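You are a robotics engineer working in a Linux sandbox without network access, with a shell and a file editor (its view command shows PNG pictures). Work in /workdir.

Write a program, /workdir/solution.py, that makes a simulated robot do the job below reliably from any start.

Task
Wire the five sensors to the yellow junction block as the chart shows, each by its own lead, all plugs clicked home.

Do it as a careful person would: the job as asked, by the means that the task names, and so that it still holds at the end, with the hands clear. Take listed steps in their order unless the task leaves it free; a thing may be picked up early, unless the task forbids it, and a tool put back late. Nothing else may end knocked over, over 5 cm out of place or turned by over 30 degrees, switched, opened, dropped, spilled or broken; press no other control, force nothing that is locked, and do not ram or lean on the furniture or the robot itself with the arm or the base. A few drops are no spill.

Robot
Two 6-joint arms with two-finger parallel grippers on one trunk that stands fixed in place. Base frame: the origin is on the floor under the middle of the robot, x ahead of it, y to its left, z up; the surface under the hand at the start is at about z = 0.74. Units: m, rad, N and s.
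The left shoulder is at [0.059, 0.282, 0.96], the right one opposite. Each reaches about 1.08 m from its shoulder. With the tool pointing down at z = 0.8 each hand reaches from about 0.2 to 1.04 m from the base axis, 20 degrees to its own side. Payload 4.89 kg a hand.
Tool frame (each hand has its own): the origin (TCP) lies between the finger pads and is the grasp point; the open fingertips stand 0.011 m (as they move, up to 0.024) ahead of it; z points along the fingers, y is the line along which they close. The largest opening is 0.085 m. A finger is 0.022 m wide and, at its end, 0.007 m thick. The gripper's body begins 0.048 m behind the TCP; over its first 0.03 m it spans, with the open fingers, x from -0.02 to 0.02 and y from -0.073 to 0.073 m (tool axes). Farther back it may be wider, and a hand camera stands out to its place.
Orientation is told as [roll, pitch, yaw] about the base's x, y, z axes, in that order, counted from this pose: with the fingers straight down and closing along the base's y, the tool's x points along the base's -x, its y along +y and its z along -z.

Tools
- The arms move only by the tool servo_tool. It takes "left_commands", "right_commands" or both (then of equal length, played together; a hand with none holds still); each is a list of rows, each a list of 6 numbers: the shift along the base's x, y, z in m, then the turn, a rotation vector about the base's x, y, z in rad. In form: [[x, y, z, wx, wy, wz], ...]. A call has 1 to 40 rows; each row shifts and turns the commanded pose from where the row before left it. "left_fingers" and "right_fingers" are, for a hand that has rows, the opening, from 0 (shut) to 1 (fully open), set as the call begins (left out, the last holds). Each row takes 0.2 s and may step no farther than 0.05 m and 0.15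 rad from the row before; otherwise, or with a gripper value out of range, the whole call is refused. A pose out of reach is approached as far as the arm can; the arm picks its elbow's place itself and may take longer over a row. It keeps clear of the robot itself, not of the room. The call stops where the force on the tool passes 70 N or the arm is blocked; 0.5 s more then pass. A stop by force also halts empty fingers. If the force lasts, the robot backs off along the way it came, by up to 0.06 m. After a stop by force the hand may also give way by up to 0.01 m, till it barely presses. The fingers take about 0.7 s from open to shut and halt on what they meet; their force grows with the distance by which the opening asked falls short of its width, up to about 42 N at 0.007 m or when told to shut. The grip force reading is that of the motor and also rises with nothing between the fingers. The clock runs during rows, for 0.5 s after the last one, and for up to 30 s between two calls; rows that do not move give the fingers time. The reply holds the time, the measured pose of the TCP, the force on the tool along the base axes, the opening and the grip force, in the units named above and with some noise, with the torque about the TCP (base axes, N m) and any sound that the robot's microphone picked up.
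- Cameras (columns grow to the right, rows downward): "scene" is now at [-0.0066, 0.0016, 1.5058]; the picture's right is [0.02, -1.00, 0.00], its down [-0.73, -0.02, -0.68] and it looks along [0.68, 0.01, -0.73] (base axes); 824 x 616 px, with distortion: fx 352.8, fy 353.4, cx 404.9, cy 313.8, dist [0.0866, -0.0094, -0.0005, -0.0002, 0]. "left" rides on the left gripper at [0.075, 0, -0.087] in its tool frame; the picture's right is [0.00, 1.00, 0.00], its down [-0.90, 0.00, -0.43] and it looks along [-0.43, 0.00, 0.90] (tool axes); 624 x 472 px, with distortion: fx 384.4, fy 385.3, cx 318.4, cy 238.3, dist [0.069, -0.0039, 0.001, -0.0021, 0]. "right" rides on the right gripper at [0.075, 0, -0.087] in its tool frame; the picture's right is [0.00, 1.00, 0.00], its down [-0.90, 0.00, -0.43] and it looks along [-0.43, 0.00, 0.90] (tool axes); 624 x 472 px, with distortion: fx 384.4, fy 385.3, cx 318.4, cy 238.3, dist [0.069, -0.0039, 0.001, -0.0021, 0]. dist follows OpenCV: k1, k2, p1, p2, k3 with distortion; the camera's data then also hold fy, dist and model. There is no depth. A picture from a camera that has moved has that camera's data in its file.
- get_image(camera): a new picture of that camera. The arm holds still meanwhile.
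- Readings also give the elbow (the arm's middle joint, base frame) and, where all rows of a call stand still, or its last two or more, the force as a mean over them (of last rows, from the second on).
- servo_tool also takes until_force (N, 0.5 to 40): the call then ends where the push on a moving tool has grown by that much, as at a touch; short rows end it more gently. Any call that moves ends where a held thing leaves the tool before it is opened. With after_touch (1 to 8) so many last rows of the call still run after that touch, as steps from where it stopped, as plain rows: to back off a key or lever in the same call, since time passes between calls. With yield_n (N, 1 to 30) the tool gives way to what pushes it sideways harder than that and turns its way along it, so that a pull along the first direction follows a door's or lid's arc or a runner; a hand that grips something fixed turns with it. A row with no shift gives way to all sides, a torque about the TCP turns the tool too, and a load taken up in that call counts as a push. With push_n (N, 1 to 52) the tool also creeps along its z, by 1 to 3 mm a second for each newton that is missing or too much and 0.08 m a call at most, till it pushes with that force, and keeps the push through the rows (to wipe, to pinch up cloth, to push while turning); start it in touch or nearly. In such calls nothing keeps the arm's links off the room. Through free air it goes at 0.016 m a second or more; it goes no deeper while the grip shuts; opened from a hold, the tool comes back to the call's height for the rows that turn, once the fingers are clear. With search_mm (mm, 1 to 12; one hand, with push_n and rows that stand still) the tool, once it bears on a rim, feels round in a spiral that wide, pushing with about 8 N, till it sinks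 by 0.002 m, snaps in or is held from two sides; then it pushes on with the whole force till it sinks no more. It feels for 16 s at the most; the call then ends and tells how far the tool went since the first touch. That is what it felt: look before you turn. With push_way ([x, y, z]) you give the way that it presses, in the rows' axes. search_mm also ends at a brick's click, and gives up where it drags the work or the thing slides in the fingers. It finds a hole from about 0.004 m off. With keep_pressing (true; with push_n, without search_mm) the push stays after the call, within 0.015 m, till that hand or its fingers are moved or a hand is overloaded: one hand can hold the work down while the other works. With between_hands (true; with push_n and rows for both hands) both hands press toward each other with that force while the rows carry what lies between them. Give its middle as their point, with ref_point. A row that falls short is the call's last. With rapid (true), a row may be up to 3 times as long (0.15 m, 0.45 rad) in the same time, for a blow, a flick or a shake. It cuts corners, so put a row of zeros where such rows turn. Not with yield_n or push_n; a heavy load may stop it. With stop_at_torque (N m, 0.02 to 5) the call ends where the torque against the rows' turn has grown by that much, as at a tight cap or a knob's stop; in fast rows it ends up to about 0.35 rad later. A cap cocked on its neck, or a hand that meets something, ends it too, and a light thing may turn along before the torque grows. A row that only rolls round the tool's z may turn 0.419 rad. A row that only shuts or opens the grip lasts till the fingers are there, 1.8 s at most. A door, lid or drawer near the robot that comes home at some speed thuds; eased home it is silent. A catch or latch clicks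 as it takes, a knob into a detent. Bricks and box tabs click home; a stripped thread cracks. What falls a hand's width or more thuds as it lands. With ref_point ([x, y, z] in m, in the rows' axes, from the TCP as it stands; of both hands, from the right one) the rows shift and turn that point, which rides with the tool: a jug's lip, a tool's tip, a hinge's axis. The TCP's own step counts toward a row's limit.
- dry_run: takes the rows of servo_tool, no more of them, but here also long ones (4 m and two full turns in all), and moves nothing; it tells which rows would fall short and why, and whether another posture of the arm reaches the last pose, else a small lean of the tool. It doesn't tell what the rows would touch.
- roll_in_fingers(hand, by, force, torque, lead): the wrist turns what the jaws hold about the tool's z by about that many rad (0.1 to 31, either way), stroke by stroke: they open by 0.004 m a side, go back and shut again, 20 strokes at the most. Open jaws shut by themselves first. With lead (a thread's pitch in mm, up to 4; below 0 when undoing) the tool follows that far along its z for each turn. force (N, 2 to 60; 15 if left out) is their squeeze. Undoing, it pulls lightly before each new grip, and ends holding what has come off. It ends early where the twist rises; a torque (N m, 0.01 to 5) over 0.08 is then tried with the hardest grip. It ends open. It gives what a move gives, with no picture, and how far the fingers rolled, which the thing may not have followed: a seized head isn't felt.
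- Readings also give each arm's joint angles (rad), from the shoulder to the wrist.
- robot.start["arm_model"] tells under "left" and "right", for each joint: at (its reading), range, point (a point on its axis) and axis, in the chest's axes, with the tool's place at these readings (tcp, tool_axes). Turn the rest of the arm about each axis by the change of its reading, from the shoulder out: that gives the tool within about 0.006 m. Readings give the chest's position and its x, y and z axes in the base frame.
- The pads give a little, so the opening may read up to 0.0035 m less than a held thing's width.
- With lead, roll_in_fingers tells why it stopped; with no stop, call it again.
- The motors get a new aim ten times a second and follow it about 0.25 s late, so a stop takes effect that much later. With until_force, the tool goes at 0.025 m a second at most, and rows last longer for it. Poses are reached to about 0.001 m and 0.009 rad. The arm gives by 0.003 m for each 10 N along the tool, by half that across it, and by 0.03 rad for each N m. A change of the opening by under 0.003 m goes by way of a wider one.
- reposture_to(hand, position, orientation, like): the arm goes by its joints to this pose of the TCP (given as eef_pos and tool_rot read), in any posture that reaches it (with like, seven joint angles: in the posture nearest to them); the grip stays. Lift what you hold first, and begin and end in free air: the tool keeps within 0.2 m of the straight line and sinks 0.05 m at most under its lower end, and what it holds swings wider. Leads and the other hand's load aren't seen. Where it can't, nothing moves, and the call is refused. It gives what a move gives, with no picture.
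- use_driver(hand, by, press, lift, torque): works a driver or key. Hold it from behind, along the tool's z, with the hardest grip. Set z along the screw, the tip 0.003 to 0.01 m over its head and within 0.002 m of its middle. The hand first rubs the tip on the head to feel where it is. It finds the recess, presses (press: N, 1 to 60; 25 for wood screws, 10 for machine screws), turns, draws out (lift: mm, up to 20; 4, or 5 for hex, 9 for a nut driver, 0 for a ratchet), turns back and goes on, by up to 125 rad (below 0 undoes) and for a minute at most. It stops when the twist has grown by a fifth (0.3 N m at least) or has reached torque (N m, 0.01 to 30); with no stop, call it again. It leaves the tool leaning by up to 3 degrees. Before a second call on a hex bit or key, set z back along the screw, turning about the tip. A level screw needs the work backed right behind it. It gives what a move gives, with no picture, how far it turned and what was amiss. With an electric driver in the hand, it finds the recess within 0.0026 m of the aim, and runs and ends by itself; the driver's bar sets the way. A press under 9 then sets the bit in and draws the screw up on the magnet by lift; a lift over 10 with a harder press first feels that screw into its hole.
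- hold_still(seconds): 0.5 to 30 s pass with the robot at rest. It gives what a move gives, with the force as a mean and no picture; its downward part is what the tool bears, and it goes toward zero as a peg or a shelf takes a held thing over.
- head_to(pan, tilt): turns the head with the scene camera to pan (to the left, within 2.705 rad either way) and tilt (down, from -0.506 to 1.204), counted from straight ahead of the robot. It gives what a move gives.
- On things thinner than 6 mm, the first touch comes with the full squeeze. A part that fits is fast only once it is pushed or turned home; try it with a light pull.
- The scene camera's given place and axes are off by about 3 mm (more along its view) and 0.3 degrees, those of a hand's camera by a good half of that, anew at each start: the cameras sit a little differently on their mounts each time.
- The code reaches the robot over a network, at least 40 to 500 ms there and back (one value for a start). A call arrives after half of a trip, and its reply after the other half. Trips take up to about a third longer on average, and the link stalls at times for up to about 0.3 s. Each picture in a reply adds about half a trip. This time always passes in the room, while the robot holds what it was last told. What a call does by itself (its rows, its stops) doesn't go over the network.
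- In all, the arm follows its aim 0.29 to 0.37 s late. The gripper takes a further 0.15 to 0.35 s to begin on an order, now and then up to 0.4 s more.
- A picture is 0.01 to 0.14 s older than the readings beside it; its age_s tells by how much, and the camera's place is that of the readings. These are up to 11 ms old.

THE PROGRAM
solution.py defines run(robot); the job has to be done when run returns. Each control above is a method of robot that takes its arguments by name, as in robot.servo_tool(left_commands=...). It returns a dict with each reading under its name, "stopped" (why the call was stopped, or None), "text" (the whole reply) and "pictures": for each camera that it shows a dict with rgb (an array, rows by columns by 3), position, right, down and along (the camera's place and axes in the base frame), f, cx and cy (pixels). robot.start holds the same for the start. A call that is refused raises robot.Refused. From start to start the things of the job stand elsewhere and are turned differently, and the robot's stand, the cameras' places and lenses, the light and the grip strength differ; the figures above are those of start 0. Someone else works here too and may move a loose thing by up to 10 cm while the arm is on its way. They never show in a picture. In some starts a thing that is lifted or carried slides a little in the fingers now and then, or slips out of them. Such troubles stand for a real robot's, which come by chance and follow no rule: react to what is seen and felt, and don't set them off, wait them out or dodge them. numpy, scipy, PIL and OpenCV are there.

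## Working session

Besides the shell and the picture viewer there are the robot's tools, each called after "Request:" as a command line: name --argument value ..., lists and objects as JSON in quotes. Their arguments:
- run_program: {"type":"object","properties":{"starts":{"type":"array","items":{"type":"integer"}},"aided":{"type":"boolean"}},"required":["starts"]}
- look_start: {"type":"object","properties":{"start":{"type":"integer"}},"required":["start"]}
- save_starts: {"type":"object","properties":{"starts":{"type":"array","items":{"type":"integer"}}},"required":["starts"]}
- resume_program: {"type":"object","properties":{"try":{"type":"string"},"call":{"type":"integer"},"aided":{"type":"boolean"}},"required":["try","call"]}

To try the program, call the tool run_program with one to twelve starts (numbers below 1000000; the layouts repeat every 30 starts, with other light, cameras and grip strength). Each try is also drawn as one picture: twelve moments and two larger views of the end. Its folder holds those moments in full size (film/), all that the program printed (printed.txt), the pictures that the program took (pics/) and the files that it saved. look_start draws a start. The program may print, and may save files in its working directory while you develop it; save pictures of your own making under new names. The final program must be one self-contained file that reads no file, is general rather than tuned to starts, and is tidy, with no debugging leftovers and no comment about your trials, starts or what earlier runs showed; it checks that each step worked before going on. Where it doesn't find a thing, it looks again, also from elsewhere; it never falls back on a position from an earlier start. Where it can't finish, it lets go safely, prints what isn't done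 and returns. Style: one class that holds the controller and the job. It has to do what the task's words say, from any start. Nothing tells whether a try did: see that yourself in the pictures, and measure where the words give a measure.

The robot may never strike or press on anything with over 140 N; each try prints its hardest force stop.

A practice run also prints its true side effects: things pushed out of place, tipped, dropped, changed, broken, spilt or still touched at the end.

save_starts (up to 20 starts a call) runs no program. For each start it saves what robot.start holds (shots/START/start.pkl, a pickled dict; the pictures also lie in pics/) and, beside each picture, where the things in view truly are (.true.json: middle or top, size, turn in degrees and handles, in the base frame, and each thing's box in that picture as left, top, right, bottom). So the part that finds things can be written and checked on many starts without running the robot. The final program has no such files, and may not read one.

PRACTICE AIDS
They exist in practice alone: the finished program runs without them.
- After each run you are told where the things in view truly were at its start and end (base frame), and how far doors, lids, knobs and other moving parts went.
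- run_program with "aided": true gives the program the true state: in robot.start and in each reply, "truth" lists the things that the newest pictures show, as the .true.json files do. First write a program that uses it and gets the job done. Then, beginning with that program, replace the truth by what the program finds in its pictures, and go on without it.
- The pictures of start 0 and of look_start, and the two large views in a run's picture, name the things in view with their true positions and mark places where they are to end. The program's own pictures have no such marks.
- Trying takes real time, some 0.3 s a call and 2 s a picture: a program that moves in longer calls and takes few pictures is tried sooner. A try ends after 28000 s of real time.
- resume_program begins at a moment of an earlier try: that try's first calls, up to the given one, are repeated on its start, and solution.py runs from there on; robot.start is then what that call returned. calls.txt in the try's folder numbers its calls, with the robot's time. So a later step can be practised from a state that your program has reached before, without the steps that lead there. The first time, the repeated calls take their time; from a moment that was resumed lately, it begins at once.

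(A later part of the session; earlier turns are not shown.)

Request:
run_program --starts '[190,191,192,193,194,195,196,197,198,199,200,201]' --aided false

```text
start 190: the program ran to its end; ended at 958 s after 351 calls; force stops 0; side effects: none; picture: runs/034_start190/film.png
truly, at the start (base frame, m): green lead middle [0.658, 0.286, 0.744]; green plug middle [0.57, 0.188, 0.747], turned 148.0 degrees; green plug middle [0.617, 0.168, 0.747], turned -33.0 degrees; orange lead middle [0.701, -0.382, 0.743]; orange plug middle [0.682, -0.255, 0.747], turned -2.0 degrees; orange plug middle [0.73, -0.256, 0.747], turned -2.0 degrees; black lead middle [0.778, 0.265, 0.743]; black plug middle [0.743, 0.142, 0.747], turned 174.0 degrees; black plug middle [0.791, 0.137, 0.747], turned -5.0 degrees; blue lead middle [0.604, -0.28, 0.743]; blue plug middle [0.541, -0.168, 0.747], turned 19.0 degrees; blue plug middle [0.586, -0.153, 0.747], turned -162.0 degrees; red lead middle [0.684, 0.304, 0.746]; red plug middle [0.659, 0.182, 0.748], turned -10.0 degrees; red plug middle [0.702, 0.174, 0.747], turned -1.0 degrees; wiring chart middle [1.041, -0.042, 0.873], turned -90.0 degrees
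truly, at the end (base frame, m): green lead middle [0.748, -0.02, 0.812]; green plug middle [0.666, -0.106, 0.789], turned -162.0 degrees; green plug middle [0.8, 0.062, 0.819], turned -84.0 degrees; orange lead middle [0.735, -0.03, 0.829]; orange plug middle [0.8, 0.006, 0.819], turned 67.0 degrees; orange plug middle [0.666, 0.062, 0.789], turned 27.0 degrees; black lead middle [0.771, -0.143, 0.815]; black plug middle [0.8, -0.05, 0.819], turned 96.0 degrees; black plug middle [0.666, -0.162, 0.789], turned -22.0 degrees; blue lead middle [0.762, -0.014, 0.83]; blue plug middle [0.8, -0.105, 0.819], turned 81.0 degrees; blue plug middle [0.666, 0.006, 0.789], turned -151.0 degrees; red lead middle [0.778, -0.051, 0.847]; red plug middle [0.8, -0.162, 0.819], turned 74.0 degrees; red plug middle [0.666, -0.05, 0.789], turned -164.0 degrees
Setback: the green cable was not pinched.
Done: all five leads are connected.

start 191: the program ran to its end; ended at 944 s after 359 calls; force stops 0; side effects: none; picture: runs/034_start191/film.png
truly, at the start (base frame, m): green lead middle [0.7, 0.368, 0.743]; green plug middle [0.652, 0.249, 0.747], turned 168.0 degrees; green plug middle [0.7, 0.24, 0.747], turned -11.0 degrees; orange lead middle [0.867, -0.315, 0.743]; orange plug middle [0.821, -0.195, 0.747], turned 11.0 degrees; orange plug middle [0.868, -0.187, 0.747], turned 11.0 degrees; black lead middle [0.982, 0.344, 0.743]; black plug middle [0.912, 0.236, 0.747], turned 157.0 degrees; black plug middle [0.956, 0.218, 0.747], turned -22.0 degrees; blue lead middle [0.699, -0.353, 0.743]; blue plug middle [0.713, -0.225, 0.747], turned -17.0 degrees; blue plug middle [0.759, -0.239, 0.747], turned 163.0 degrees; red lead middle [0.791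, 0.381, 0.743]; red plug middle [0.797, 0.253, 0.747], turned -166.0 degrees; red plug middle [0.844, 0.265, 0.747], turned 14.0 degrees
truly, at the end (base frame, m): green lead middle [0.853, 0.012, 0.835]; green plug middle [0.9, 0.112, 0.819], turned 94.0 degrees; green plug middle [0.766, -0.056, 0.789], turned -9.0 degrees; orange lead middle [0.835, 0.038, 0.805]; orange plug middle [0.766, 0.112, 0.789], turned 23.0 degrees; orange plug middle [0.9, 0.056, 0.819], turned 111.0 degrees; black lead middle [0.85, -0.074, 0.808]; black plug middle [0.9, 0.0, 0.819], turned 110.0 degrees; black plug middle [0.767, -0.111, 0.789], turned 16.0 degrees; blue lead middle [0.854, 0.021, 0.812]; blue plug middle [0.766, 0.056, 0.789], turned 107.0 degrees; blue plug middle [0.9, -0.056, 0.819], turned 80.0 degrees; red lead middle [0.872, 0.0, 0.845]; red plug middle [0.9, -0.112, 0.819], turned 129.0 degrees; red plug middle [0.766, 0.0, 0.789], turned -167.0 degrees
Done: all five leads are connected.

start 192: the program ran to its end; ended at 979 s after 334 calls; force stops 0; side effects: none; picture: runs/034_start192/film.png
truly, at the start (base frame, m): green lead middle [0.633, 0.325, 0.743]; green plug middle [0.608, 0.198, 0.747], turned 179.0 degrees; green plug middle [0.656, 0.198, 0.747], turned 0.0 degrees; orange lead middle [0.726, -0.293, 0.743]; orange plug middle [0.765, -0.171, 0.747], turned -28.0 degrees; orange plug middle [0.807, -0.194, 0.747], turned -28.0 degrees; black lead middle [0.864, 0.405, 0.744]; black plug middle [0.844, 0.279, 0.747], turned -177.0 degrees; black plug middle [0.885, 0.278, 0.747], turned 179.0 degrees; blue lead middle [0.627, -0.294, 0.743]; blue plug middle [0.621, -0.166, 0.747], turned -8.0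 degrees; blue plug middle [0.669, -0.173, 0.747], turned 171.0 degrees; red lead middle [0.825, 0.423, 0.744]; red plug middle [0.741, 0.336, 0.747], turned 157.0 degrees; red plug middle [0.778, 0.295, 0.747], turned -31.0 degrees
truly, at the end (base frame, m): green lead middle [0.804, 0.059, 0.812]; green plug middle [0.85, 0.162, 0.819], turned 94.0 degrees; green plug middle [0.716, -0.006, 0.789], turned -20.0 degrees; orange lead middle [0.775, 0.069, 0.837]; orange plug middle [0.85, 0.106, 0.819], turned 3.0 degrees; orange plug middle [0.716, 0.162, 0.789], turned 6.0 degrees; black lead middle [0.731, 0.04, 0.836]; black plug middle [0.715, -0.061, 0.789], turned 179.0 degrees; black plug middle [0.848, 0.05, 0.819], turned 134.0 degrees; blue lead middle [0.786, 0.044, 0.807]; blue plug middle [0.85, -0.006, 0.819], turned 91.0 degrees; blue plug middle [0.716, 0.106, 0.789], turned 104.0 degrees; red lead middle [0.758, -0.054, 0.85]; red plug middle [0.717, 0.05, 0.789], turned -9.0 degrees; red plug middle [0.85, -0.062, 0.819], turned 149.0 degrees
Done: all five leads are connected.

start 193: the program ran to its end; ended at 1269 s after 431 calls; force stops 0; side effects: none; picture: runs/034_start193/film.png
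truly, at the start (base frame, m): green lead middle [0.742, 0.417, 0.743]; green plug middle [0.654, 0.324, 0.747], turned 147.0 degrees; green plug middle [0.695, 0.298, 0.747], turned -32.0 degrees; orange lead middle [0.81, -0.251, 0.743]; orange plug middle [0.848, -0.128, 0.747], turned -28.0 degrees; orange plug middle [0.891, -0.151, 0.747], turned -28.0 degrees; black lead middle [0.848, 0.303, 0.743]; black plug middle [0.82, 0.178, 0.747], turned 179.0 degrees; black plug middle [0.868, 0.177, 0.747], turned -1.0 degrees; blue lead middle [0.685, -0.307, 0.743]; blue plug middle [0.681, -0.178, 0.747], turned -9.0 degrees; blue plug middle [0.729, -0.186, 0.747], turned 171.0 degrees; red lead middle [0.839, 0.387, 0.745]; red plug middle [0.794, 0.266, 0.747], turned 171.0 degrees; red plug middle [0.842, 0.259, 0.747], turned 169.0 degrees
truly, at the end (base frame, m): green lead middle [0.883, 0.041, 0.835]; green plug middle [0.766, -0.006, 0.789], turned 6.0 degrees; green plug middle [0.9, 0.162, 0.819], turned 108.0 degrees; orange lead middle [0.837, 0.109, 0.809]; orange plug middle [0.9, 0.106, 0.819], turned 14.0 degrees; orange plug middle [0.766, 0.162, 0.789], turned -40.0 degrees; black lead middle [0.837, 0.031, 0.797]; black plug middle [0.901, 0.049, 0.819], turned -99.0 degrees; black plug middle [0.766, -0.062, 0.789], turned -27.0 degrees; blue lead middle [0.868, 0.091, 0.831]; blue plug middle [0.767, 0.106, 0.789], turned 100.0 degrees; blue plug middle [0.9, -0.006, 0.819], turned 83.0 degrees; red lead middle [0.883, 0.032, 0.817]; red plug middle [0.9, -0.062, 0.819], turned 125.0 degrees; red plug middle [0.766, 0.05, 0.789], turned 132.0 degrees
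Setback: the orange plug did not click home.
Done: all five leads are connected.

start 194: the program ran to its end; ended at 989 s after 327 calls; force stops 0; side effects: none; picture: runs/034_start194/film.png
truly, at the start (base frame, m): green lead middle [0.487, 0.313, 0.743]; green plug middle [0.433, 0.196, 0.747], turned 165.0 degrees; green plug middle [0.48, 0.184, 0.747], turned -14.0 degrees; orange lead middle [0.716, -0.382, 0.743]; orange plug middle [0.669, -0.263, 0.747], turned 11.0 degrees; orange plug middle [0.716, -0.253, 0.747], turned 11.0 degrees; black lead middle [0.689, 0.41, 0.743]; black plug middle [0.647, 0.289, 0.747], turned -8.0 degrees; black plug middle [0.694, 0.282, 0.747], turned -8.0 degrees; blue lead middle [0.51, -0.276, 0.743]; blue plug middle [0.448, -0.163, 0.747], turned 18.0 degrees; blue plug middle [0.494, -0.148, 0.747], turned -162.0 degrees; red lead middle [0.613, 0.314, 0.743]; red plug middle [0.626, 0.211, 0.747], turned 167.0 degrees; red plug middle [0.673, 0.201, 0.747], turned -12.0 degrees; wiring chart middle [0.905, 0.044, 0.873], turned -82.0 degrees
truly, at the end (base frame, m): green lead middle [0.682, -0.013, 0.863]; green plug middle [0.566, -0.056, 0.789], turned -13.0 degrees; green plug middle [0.7, 0.112, 0.819], turned 98.0 degrees; orange lead middle [0.632, 0.039, 0.806]; orange plug middle [0.566, 0.112, 0.789], turned 31.0 degrees; orange plug middle [0.7, 0.056, 0.819], turned 116.0 degrees; black lead middle [0.652, -0.068, 0.808]; black plug middle [0.566, -0.112, 0.789], turned 120.0 degrees; black plug middle [0.7, 0.0, 0.819], turned 94.0 degrees; blue lead middle [0.665, 0.046, 0.844]; blue plug middle [0.7, -0.056, 0.819], turned 86.0 degrees; blue plug middle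 [0.566, 0.056, 0.789], turned -132.0 degrees; red lead middle [0.678, 0.0, 0.851]; red plug middle [0.7, -0.112, 0.819], turned 128.0 degrees; red plug middle [0.566, 0.0, 0.789], turned 180.0 degrees
Done: all five leads are connected.

start 195: the program ran to its end; ended at 1081 s after 379 calls; force stops 0; side effects: none; picture: runs/034_start195/film.png
truly, at the start (base frame, m): green lead middle [0.661, 0.257, 0.743]; green plug middle [0.579, 0.159, 0.747], turned 150.0 degrees; green plug middle [0.621, 0.136, 0.747], turned -29.0 degrees; orange lead middle [0.899, -0.387, 0.743]; orange plug middle [0.884, -0.259, 0.747], turned -4.0 degrees; orange plug middle [0.932, -0.263, 0.747], turned -4.0 degrees; black lead middle [0.825, 0.256, 0.744]; black plug middle [0.801, 0.129, 0.747], turned 177.0 degrees; black plug middle [0.844, 0.131, 0.747], turned 179.0 degrees; blue lead middle [0.603, -0.295, 0.743]; blue plug middle [0.595, -0.167, 0.747], turned -7.0 degrees; blue plug middle [0.642, -0.173, 0.747], turned 173.0 degrees; red lead middle [0.792, 0.281, 0.744]; red plug middle [0.709, 0.184, 0.747], turned 152.0 degrees; red plug middle [0.735, 0.169, 0.747], turned -37.0 degrees
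truly, at the end (base frame, m): green lead middle [0.795, -0.023, 0.814]; green plug middle [0.85, 0.062, 0.819], turned 109.0 degrees; green plug middle [0.716, -0.106, 0.789], turned 11.0 degrees; orange lead middle [0.79, -0.001, 0.798]; orange plug middle [0.716, 0.062, 0.789], turned 48.0 degrees; orange plug middle [0.85, 0.007, 0.819], turned 98.0 degrees; black lead middle [0.827, -0.144, 0.832]; black plug middle [0.85, -0.05, 0.819], turned 42.0 degrees; black plug middle [0.716, -0.162, 0.789], turned 161.0 degrees; blue lead middle [0.8, -0.03, 0.806]; blue plug middle [0.85, -0.106, 0.819], turned 103.0 degrees; blue plug middle [0.716, 0.006, 0.789], turned -157.0 degrees; red lead middle [0.756, -0.152, 0.837]; red plug middle [0.717, -0.05, 0.789], turned 1.0 degrees; red plug middle [0.85, -0.162, 0.819], turned 136.0 degrees
Setback: the right hand was stopped: stopped in row 9 (right hand): the held thing left the tool; the commanded pose is now the measured one.
Setback: the black plug did not click home.
Done: all five leads are connected.

start 196: the program ran to its end; ended at 983 s after 392 calls; force stops 0; side effects: none; picture: runs/034_start196/film.png
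truly, at the start (base frame, m): green lead middle [0.545, 0.279, 0.743]; green plug middle [0.485, 0.177, 0.747], turned -33.0 degrees; green plug middle [0.524, 0.149, 0.747], turned -34.0 degrees; orange lead middle [0.774, -0.304, 0.743]; orange plug middle [0.758, -0.177, 0.747], turned -4.0 degrees; orange plug middle [0.806, -0.18, 0.747], turned -3.0 degrees; black lead middle [0.761, 0.403, 0.743]; black plug middle [0.731, 0.278, 0.747], turned 177.0 degrees; black plug middle [0.779, 0.276, 0.747], turned -2.0 degrees; blue lead middle [0.583, -0.288, 0.743]; blue plug middle [0.515, -0.179, 0.747], turned 22.0 degrees; blue plug middle [0.559, -0.161, 0.747], turned -159.0 degrees; red lead middle [0.638, 0.39, 0.743]; red plug middle [0.572, 0.279, 0.747], turned 160.0 degrees; red plug middle [0.618, 0.263, 0.747], turned -19.0 degrees
truly, at the end (base frame, m): green lead middle [0.712, 0.04, 0.891]; green plug middle [0.75, 0.161, 0.819], turned -74.0 degrees; green plug middle [0.616, -0.006, 0.789], turned 98.0 degrees; orange lead middle [0.687, 0.087, 0.804]; orange plug middle [0.617, 0.163, 0.789], turned 29.0 degrees; orange plug middle [0.75, 0.106, 0.819], turned 120.0 degrees; black lead middle [0.718, 0.003, 0.808]; black plug middle [0.751, 0.051, 0.819], turned 106.0 degrees; black plug middle [0.616, -0.062, 0.789], turned 12.0 degrees; blue lead middle [0.724, 0.107, 0.835]; blue plug middle [0.75, -0.005, 0.819], turned 100.0 degrees; blue plug middle [0.616, 0.106, 0.789], turned -60.0 degrees; red lead middle [0.701, 0.039, 0.819]; red plug middle [0.616, 0.05, 0.789], turned -179.0 degrees; red plug middle [0.75, -0.062, 0.819], turned 12.0 degrees
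Setback: the blue plug did not click home.
Setback: the blue plug did not click home.
Setback: the green plug did not click home.
Done: all five leads are connected.

start 197: the program ran to its end; ended at 948 s after 354 calls; force stops 0; side effects: none; picture: runs/034_start197/film.png
truly, at the start (base frame, m): green lead middle [0.525, 0.389, 0.743]; green plug middle [0.556, 0.264, 0.747], turned -155.0 degrees; green plug middle [0.6, 0.285, 0.747], turned 25.0 degrees; orange lead middle [0.788, -0.313, 0.743]; orange plug middle [0.714, -0.208, 0.747], turned 25.0 degrees; orange plug middle [0.758, -0.188, 0.747], turned 25.0 degrees; black lead middle [0.732, 0.284, 0.743]; black plug middle [0.712, 0.157, 0.747], turned -178.0 degrees; black plug middle [0.76, 0.159, 0.747], turned 2.0 degrees; blue lead middle [0.497, -0.26, 0.741]; blue plug middle [0.54, -0.139, 0.747], turned -31.0 degrees; blue plug middle [0.581, -0.163, 0.747], turned -31.0 degrees; red lead middle [0.641, 0.428, 0.743]; red plug middle [0.683, 0.307, 0.747], turned -150.0 degrees; red plug middle [0.725, 0.33, 0.747], turned 30.0 degrees
truly, at the end (base frame, m): green lead middle [0.784, 0.04, 0.833]; green plug middle [0.666, -0.006, 0.789], turned 36.0 degrees; green plug middle [0.8, 0.162, 0.819], turned 93.0 degrees; orange lead middle [0.712, 0.081, 0.824]; orange plug middle [0.666, 0.162, 0.789], turned 34.0 degrees; orange plug middle [0.8, 0.106, 0.819], turned 132.0 degrees; black lead middle [0.736, 0.023, 0.803]; black plug middle [0.666, -0.062, 0.789], turned -72.0 degrees; black plug middle [0.8, 0.05, 0.819], turned -83.0 degrees; blue lead middle [0.758, 0.083, 0.834]; blue plug middle [0.666, 0.106, 0.789], turned 74.0 degrees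; blue plug middle [0.8, -0.005, 0.819], turned 104.0 degrees; red lead middle [0.753, 0.01, 0.804]; red plug middle [0.666, 0.05, 0.789], turned 145.0 degrees; red plug middle [0.801, -0.062, 0.819], turned 110.0 degrees
Done: all five leads are connected.

start 198: the program ran to its end; ended at 897 s after 348 calls; force stops 0; side effects: none; picture: runs/034_start198/film.png
truly, at the start (base frame, m): green lead middle [0.476, 0.302, 0.744]; green plug middle [0.426, 0.184, 0.747], turned 168.0 degrees; green plug middle [0.473, 0.174, 0.747], turned 170.0 degrees; orange lead middle [0.702, -0.403, 0.743]; orange plug middle [0.68, -0.276, 0.747], turned -1.0 degrees; orange plug middle [0.728, -0.278, 0.747], turned -1.0 degrees; black lead middle [0.677, 0.318, 0.743]; black plug middle [0.649, 0.192, 0.747], turned 178.0 degrees; black plug middle [0.697, 0.191, 0.747], turned -2.0 degrees; blue lead middle [0.389, -0.292, 0.74]; blue plug middle [0.428, -0.169, 0.747], turned -29.0 degrees; blue plug middle [0.47, -0.193, 0.747], turned -29.0 degrees; red lead middle [0.514, 0.283, 0.745]; red plug middle [0.55, 0.16, 0.747], turned 25.0 degrees; red plug middle [0.592, 0.18, 0.747], turned 27.0 degrees; wiring chart middle [0.886, 0.051, 0.873], turned -89.0 degrees
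truly, at the end (base frame, m): green lead middle [0.678, -0.068, 0.865]; green plug middle [0.7, 0.062, 0.819], turned -92.0 degrees; green plug middle [0.566, -0.106, 0.789], turned 88.0 degrees; orange lead middle [0.63, -0.01, 0.806]; orange plug middle [0.566, 0.062, 0.789], turned 32.0 degrees; orange plug middle [0.7, 0.006, 0.819], turned 105.0 degrees; black lead middle [0.682, -0.148, 0.822]; black plug middle [0.566, -0.162, 0.789], turned 29.0 degrees; black plug middle [0.7, -0.05, 0.819], turned 94.0 degrees; blue lead middle [0.683, 0.0, 0.836]; blue plug middle [0.567, 0.006, 0.789], turned 170.0 degrees; blue plug middle [0.7, -0.106, 0.819], turned 115.0 degrees; red lead middle [0.671, -0.048, 0.848]; red plug middle [0.7, -0.162, 0.819], turned 104.0 degrees; red plug middle [0.566, -0.05, 0.789], turned -168.0 degrees
Done: all five leads are connected.

start 199: the program ran to its end; ended at 1022 s after 391 calls; force stops 0; side effects: none; picture: runs/034_start199/film.png
truly, at the start (base frame, m): green lead middle [0.396, 0.223, 0.741]; green plug middle [0.446, 0.104, 0.747], turned -146.0 degrees; green plug middle [0.485, 0.131, 0.747], turned -146.0 degrees; orange lead middle [0.604, -0.412, 0.743]; orange plug middle [0.582, -0.285, 0.747], turned -1.0 degrees; orange plug middle [0.63, -0.286, 0.747], turned -1.0 degrees; black lead middle [0.72, 0.374, 0.743]; black plug middle [0.683, 0.25, 0.747], turned 174.0 degrees; black plug middle [0.731, 0.246, 0.747], turned -5.0 degrees; blue lead middle [0.433, -0.319, 0.743]; blue plug middle [0.435, -0.19, 0.747], turned -12.0 degrees; blue plug middle [0.482, -0.2, 0.747], turned 168.0 degrees; red lead middle [0.604, 0.347, 0.743]; red plug middle [0.595,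 0.219, 0.747], turned -174.0 degrees; red plug middle [0.642, 0.225, 0.747], turned 7.0 degrees; wiring chart middle [0.922, -0.104, 0.873], turned -97.0 degrees
truly, at the end (base frame, m): green lead middle [0.6, 0.053, 0.841]; green plug middle [0.567, -0.056, 0.789], turned 171.0 degrees; green plug middle [0.7, 0.112, 0.819], turned 81.0 degrees; orange lead middle [0.61, 0.031, 0.831]; orange plug middle [0.567, 0.112, 0.789], turned 45.0 degrees; orange plug middle [0.699, 0.055, 0.819], turned 141.0 degrees; black lead middle [0.638, -0.052, 0.808]; black plug middle [0.7, 0.0, 0.819], turned 94.0 degrees; black plug middle [0.567, -0.112, 0.789], turned 77.0 degrees; blue lead middle [0.67, 0.046, 0.842]; blue plug middle [0.567, 0.056, 0.789], turned -163.0 degrees; blue plug middle [0.7, -0.056, 0.819], turned -149.0 degrees; red lead middle [0.684, -0.011, 0.835]; red plug middle [0.7, -0.112, 0.819], turned 80.0 degrees; red plug middle [0.566, 0.0, 0.789], turned 135.0 degrees
Setback: the red plug has slipped out of the right hand.
Setback: the blue plug has slipped out of the right hand.
Setback: the blue plug did not click home.
Done: all five leads are connected.

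start 200: the program ran to its end; ended at 933 s after 348 calls; force stops 0; side effects: none; picture: runs/034_start200/film.png
truly, at the start (base frame, m): green lead middle [0.605, 0.325, 0.743]; green plug middle [0.579, 0.199, 0.747], turned 178.0 degrees; green plug middle [0.627, 0.198, 0.747], turned -1.0 degrees; orange lead middle [0.85, -0.385, 0.743]; orange plug middle [0.782, -0.276, 0.747], turned 21.0 degrees; orange plug middle [0.827, -0.259, 0.747], turned 21.0 degrees; black lead middle [0.917, 0.351, 0.743]; black plug middle [0.867, 0.233, 0.747], turned 167.0 degrees; black plug middle [0.914, 0.223, 0.747], turned -12.0 degrees; blue lead middle [0.601, -0.301, 0.743]; blue plug middle [0.635, -0.177, 0.747], turned -26.0 degrees; blue plug middle [0.678, -0.198, 0.747], turned 154.0 degrees; red lead middle [0.756, 0.364, 0.743]; red plug middle [0.686, 0.256, 0.747], turned 158.0 degrees; red plug middle [0.731, 0.238, 0.747], turned -22.0 degrees
truly, at the end (base frame, m): green lead middle [0.828, -0.016, 0.851]; green plug middle [0.716, -0.056, 0.789], turned 1.0 degrees; green plug middle [0.85, 0.113, 0.819], turned 98.0 degrees; orange lead middle [0.784, 0.042, 0.805]; orange plug middle [0.716, 0.113, 0.789], turned 33.0 degrees; orange plug middle [0.85, 0.057, 0.819], turned 115.0 degrees; black lead middle [0.801, -0.079, 0.808]; black plug middle [0.85, 0.0, 0.819], turned 91.0 degrees; black plug middle [0.716, -0.112, 0.789], turned 0.0 degrees; blue lead middle [0.807, 0.032, 0.826]; blue plug middle [0.715, 0.056, 0.789], turned 99.0 degrees; blue plug middle [0.85, -0.056, 0.819], turned 84.0 degrees; red lead middle [0.833, -0.002, 0.847]; red plug middle [0.85, -0.111, 0.819], turned 73.0 degrees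; red plug middle [0.716, 0.0, 0.789], turned 179.0 degrees
Done: all five leads are connected.

start 201: the program ran to its end; ended at 938 s after 325 calls; force stops 0; side effects: none; picture: runs/034_start201/film.png
truly, at the start (base frame, m): green lead middle [0.527, 0.347, 0.743]; green plug middle [0.572, 0.227, 0.747], turned -149.0 degrees; green plug middle [0.613, 0.252, 0.747], turned 32.0 degrees; orange lead middle [0.854, -0.301, 0.743]; orange plug middle [0.791, -0.189, 0.747], turned 19.0 degrees; orange plug middle [0.836, -0.174, 0.747], turned 19.0 degrees; black lead middle [0.827, 0.439, 0.743]; black plug middle [0.786, 0.318, 0.747], turned 172.0 degrees; black plug middle [0.834, 0.311, 0.747], turned -8.0 degrees; blue lead middle [0.72, -0.322, 0.743]; blue plug middle [0.647, -0.216, 0.747], turned 24.0 degrees; blue plug middle [0.691, -0.197, 0.747], turned -156.0 degrees; red lead middle [0.659, 0.384, 0.743]; red plug middle [0.69, 0.259, 0.747], turned -156.0 degrees; red plug middle [0.734, 0.279, 0.747], turned 25.0 degrees
truly, at the end (base frame, m): green lead middle [0.765, 0.06, 0.843]; green plug middle [0.666, -0.006, 0.789], turned 89.0 degrees; green plug middle [0.8, 0.162, 0.819], turned 95.0 degrees; orange lead middle [0.733, 0.092, 0.805]; orange plug middle [0.666, 0.162, 0.789], turned 38.0 degrees; orange plug middle [0.799, 0.107, 0.819], turned 115.0 degrees; black lead middle [0.748, -0.019, 0.81]; black plug middle [0.8, 0.05, 0.819], turned 95.0 degrees; black plug middle [0.666, -0.062, 0.789], turned 15.0 degrees; blue lead middle [0.758, 0.089, 0.842]; blue plug middle [0.8, -0.006, 0.819], turned 90.0 degrees; blue plug middle [0.666, 0.106, 0.789], turned -157.0 degrees; red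 lead middle [0.772, 0.051, 0.853]; red plug middle [0.8, -0.062, 0.819], turned 163.0 degrees; red plug middle [0.666, 0.05, 0.789], turned -179.0 degrees
Done: all five leads are connected.
```

View /workdir/runs/034_start192/film.png

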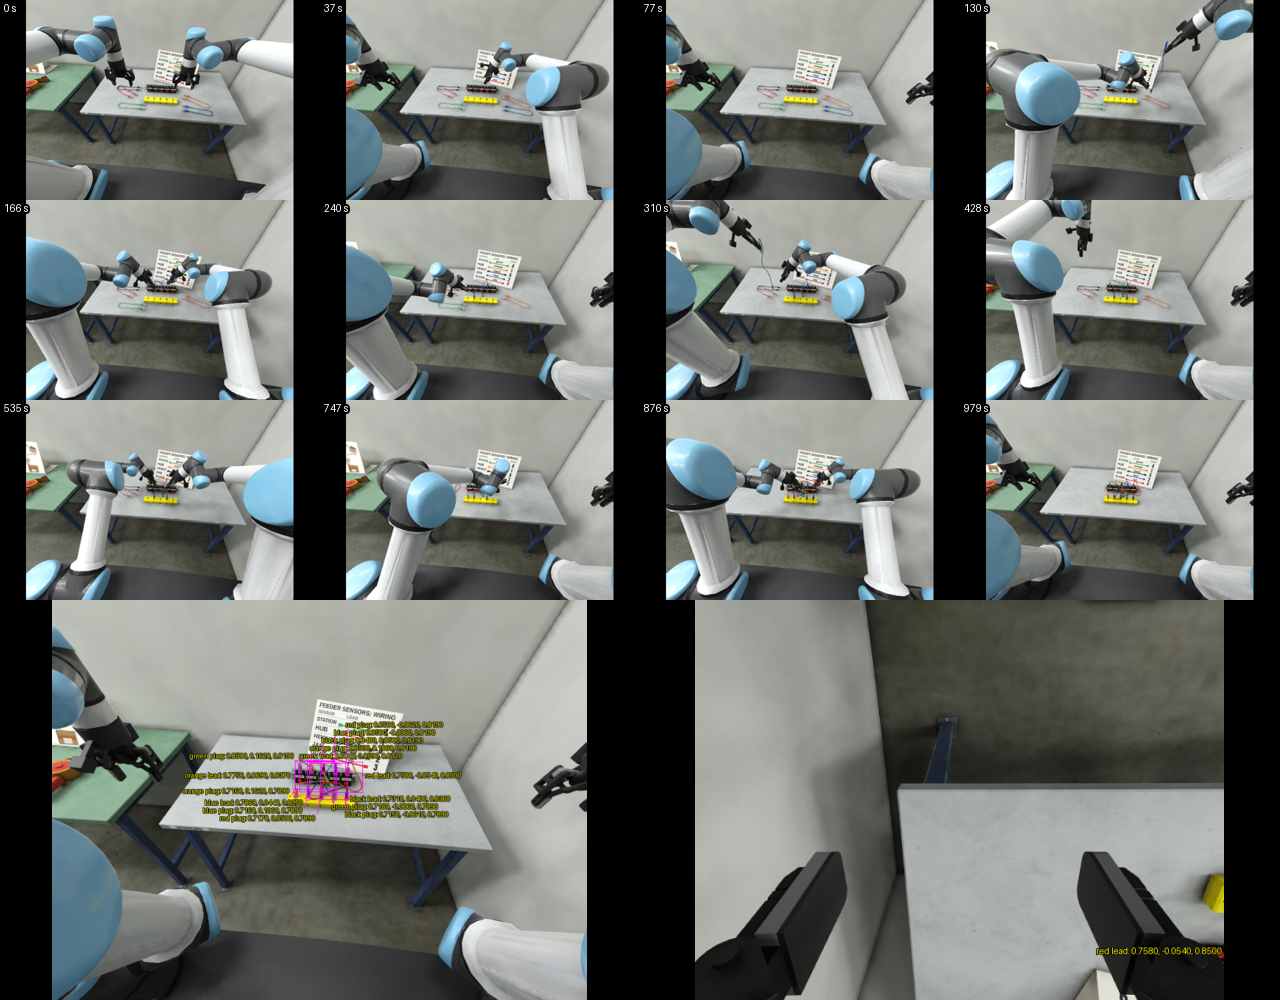

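```bash
cd /workdir && ls runs/034_start192 runs/034_start192/film; ls runs/034_start192/pics | tail -12; tail -5 runs/034_start192/printed.txt
```

```text
runs/034_start192:
calls.txt
film
film.png
pics
printed.txt
solution.py

runs/034_start192/film:
00_0s.png
01_37s.png
02_77s.png
03_130s.png
04_166s.png
05_240s.png
06_310s.png
07_428s.png
08_535s.png
09_747s.png
10_876s.png
11_979s.png
328_right.json
328_right.png
354_right.json
354_right.png
370_left.json
370_left.png
377_left.json
377_left.png
379_left.json
379_left.png
383_right.json
383_right.png
Done: all five leads are connected.
```

```bash
cd /workdir && python - <<'EOF'
import glob,cv2,numpy as np
ims=[]
for n in range(190,202):
    fs=sorted(glob.glob(f'runs/034_start{n}/pics/*.png'))
    im=cv2.imread(fs[-2])
    im=im[60:400,90:560].copy()
    cv2.putText(im,str(n),(5,22),0,0.8,(0,0,255),2)
    ims.append(im)
M=np.vstack([np.hstack(ims[i:i+3]) for i in range(0,12,3)])
cv2.imwrite('v/end034.png',M)
fs=sorted(glob.glob('runs/034_start192/pics/*.png'))[-3:]
cv2.imwrite('v/end192.png',np.hstack([cv2.imread(f) for f in fs]))
EOF
```

```text
(no output)
```

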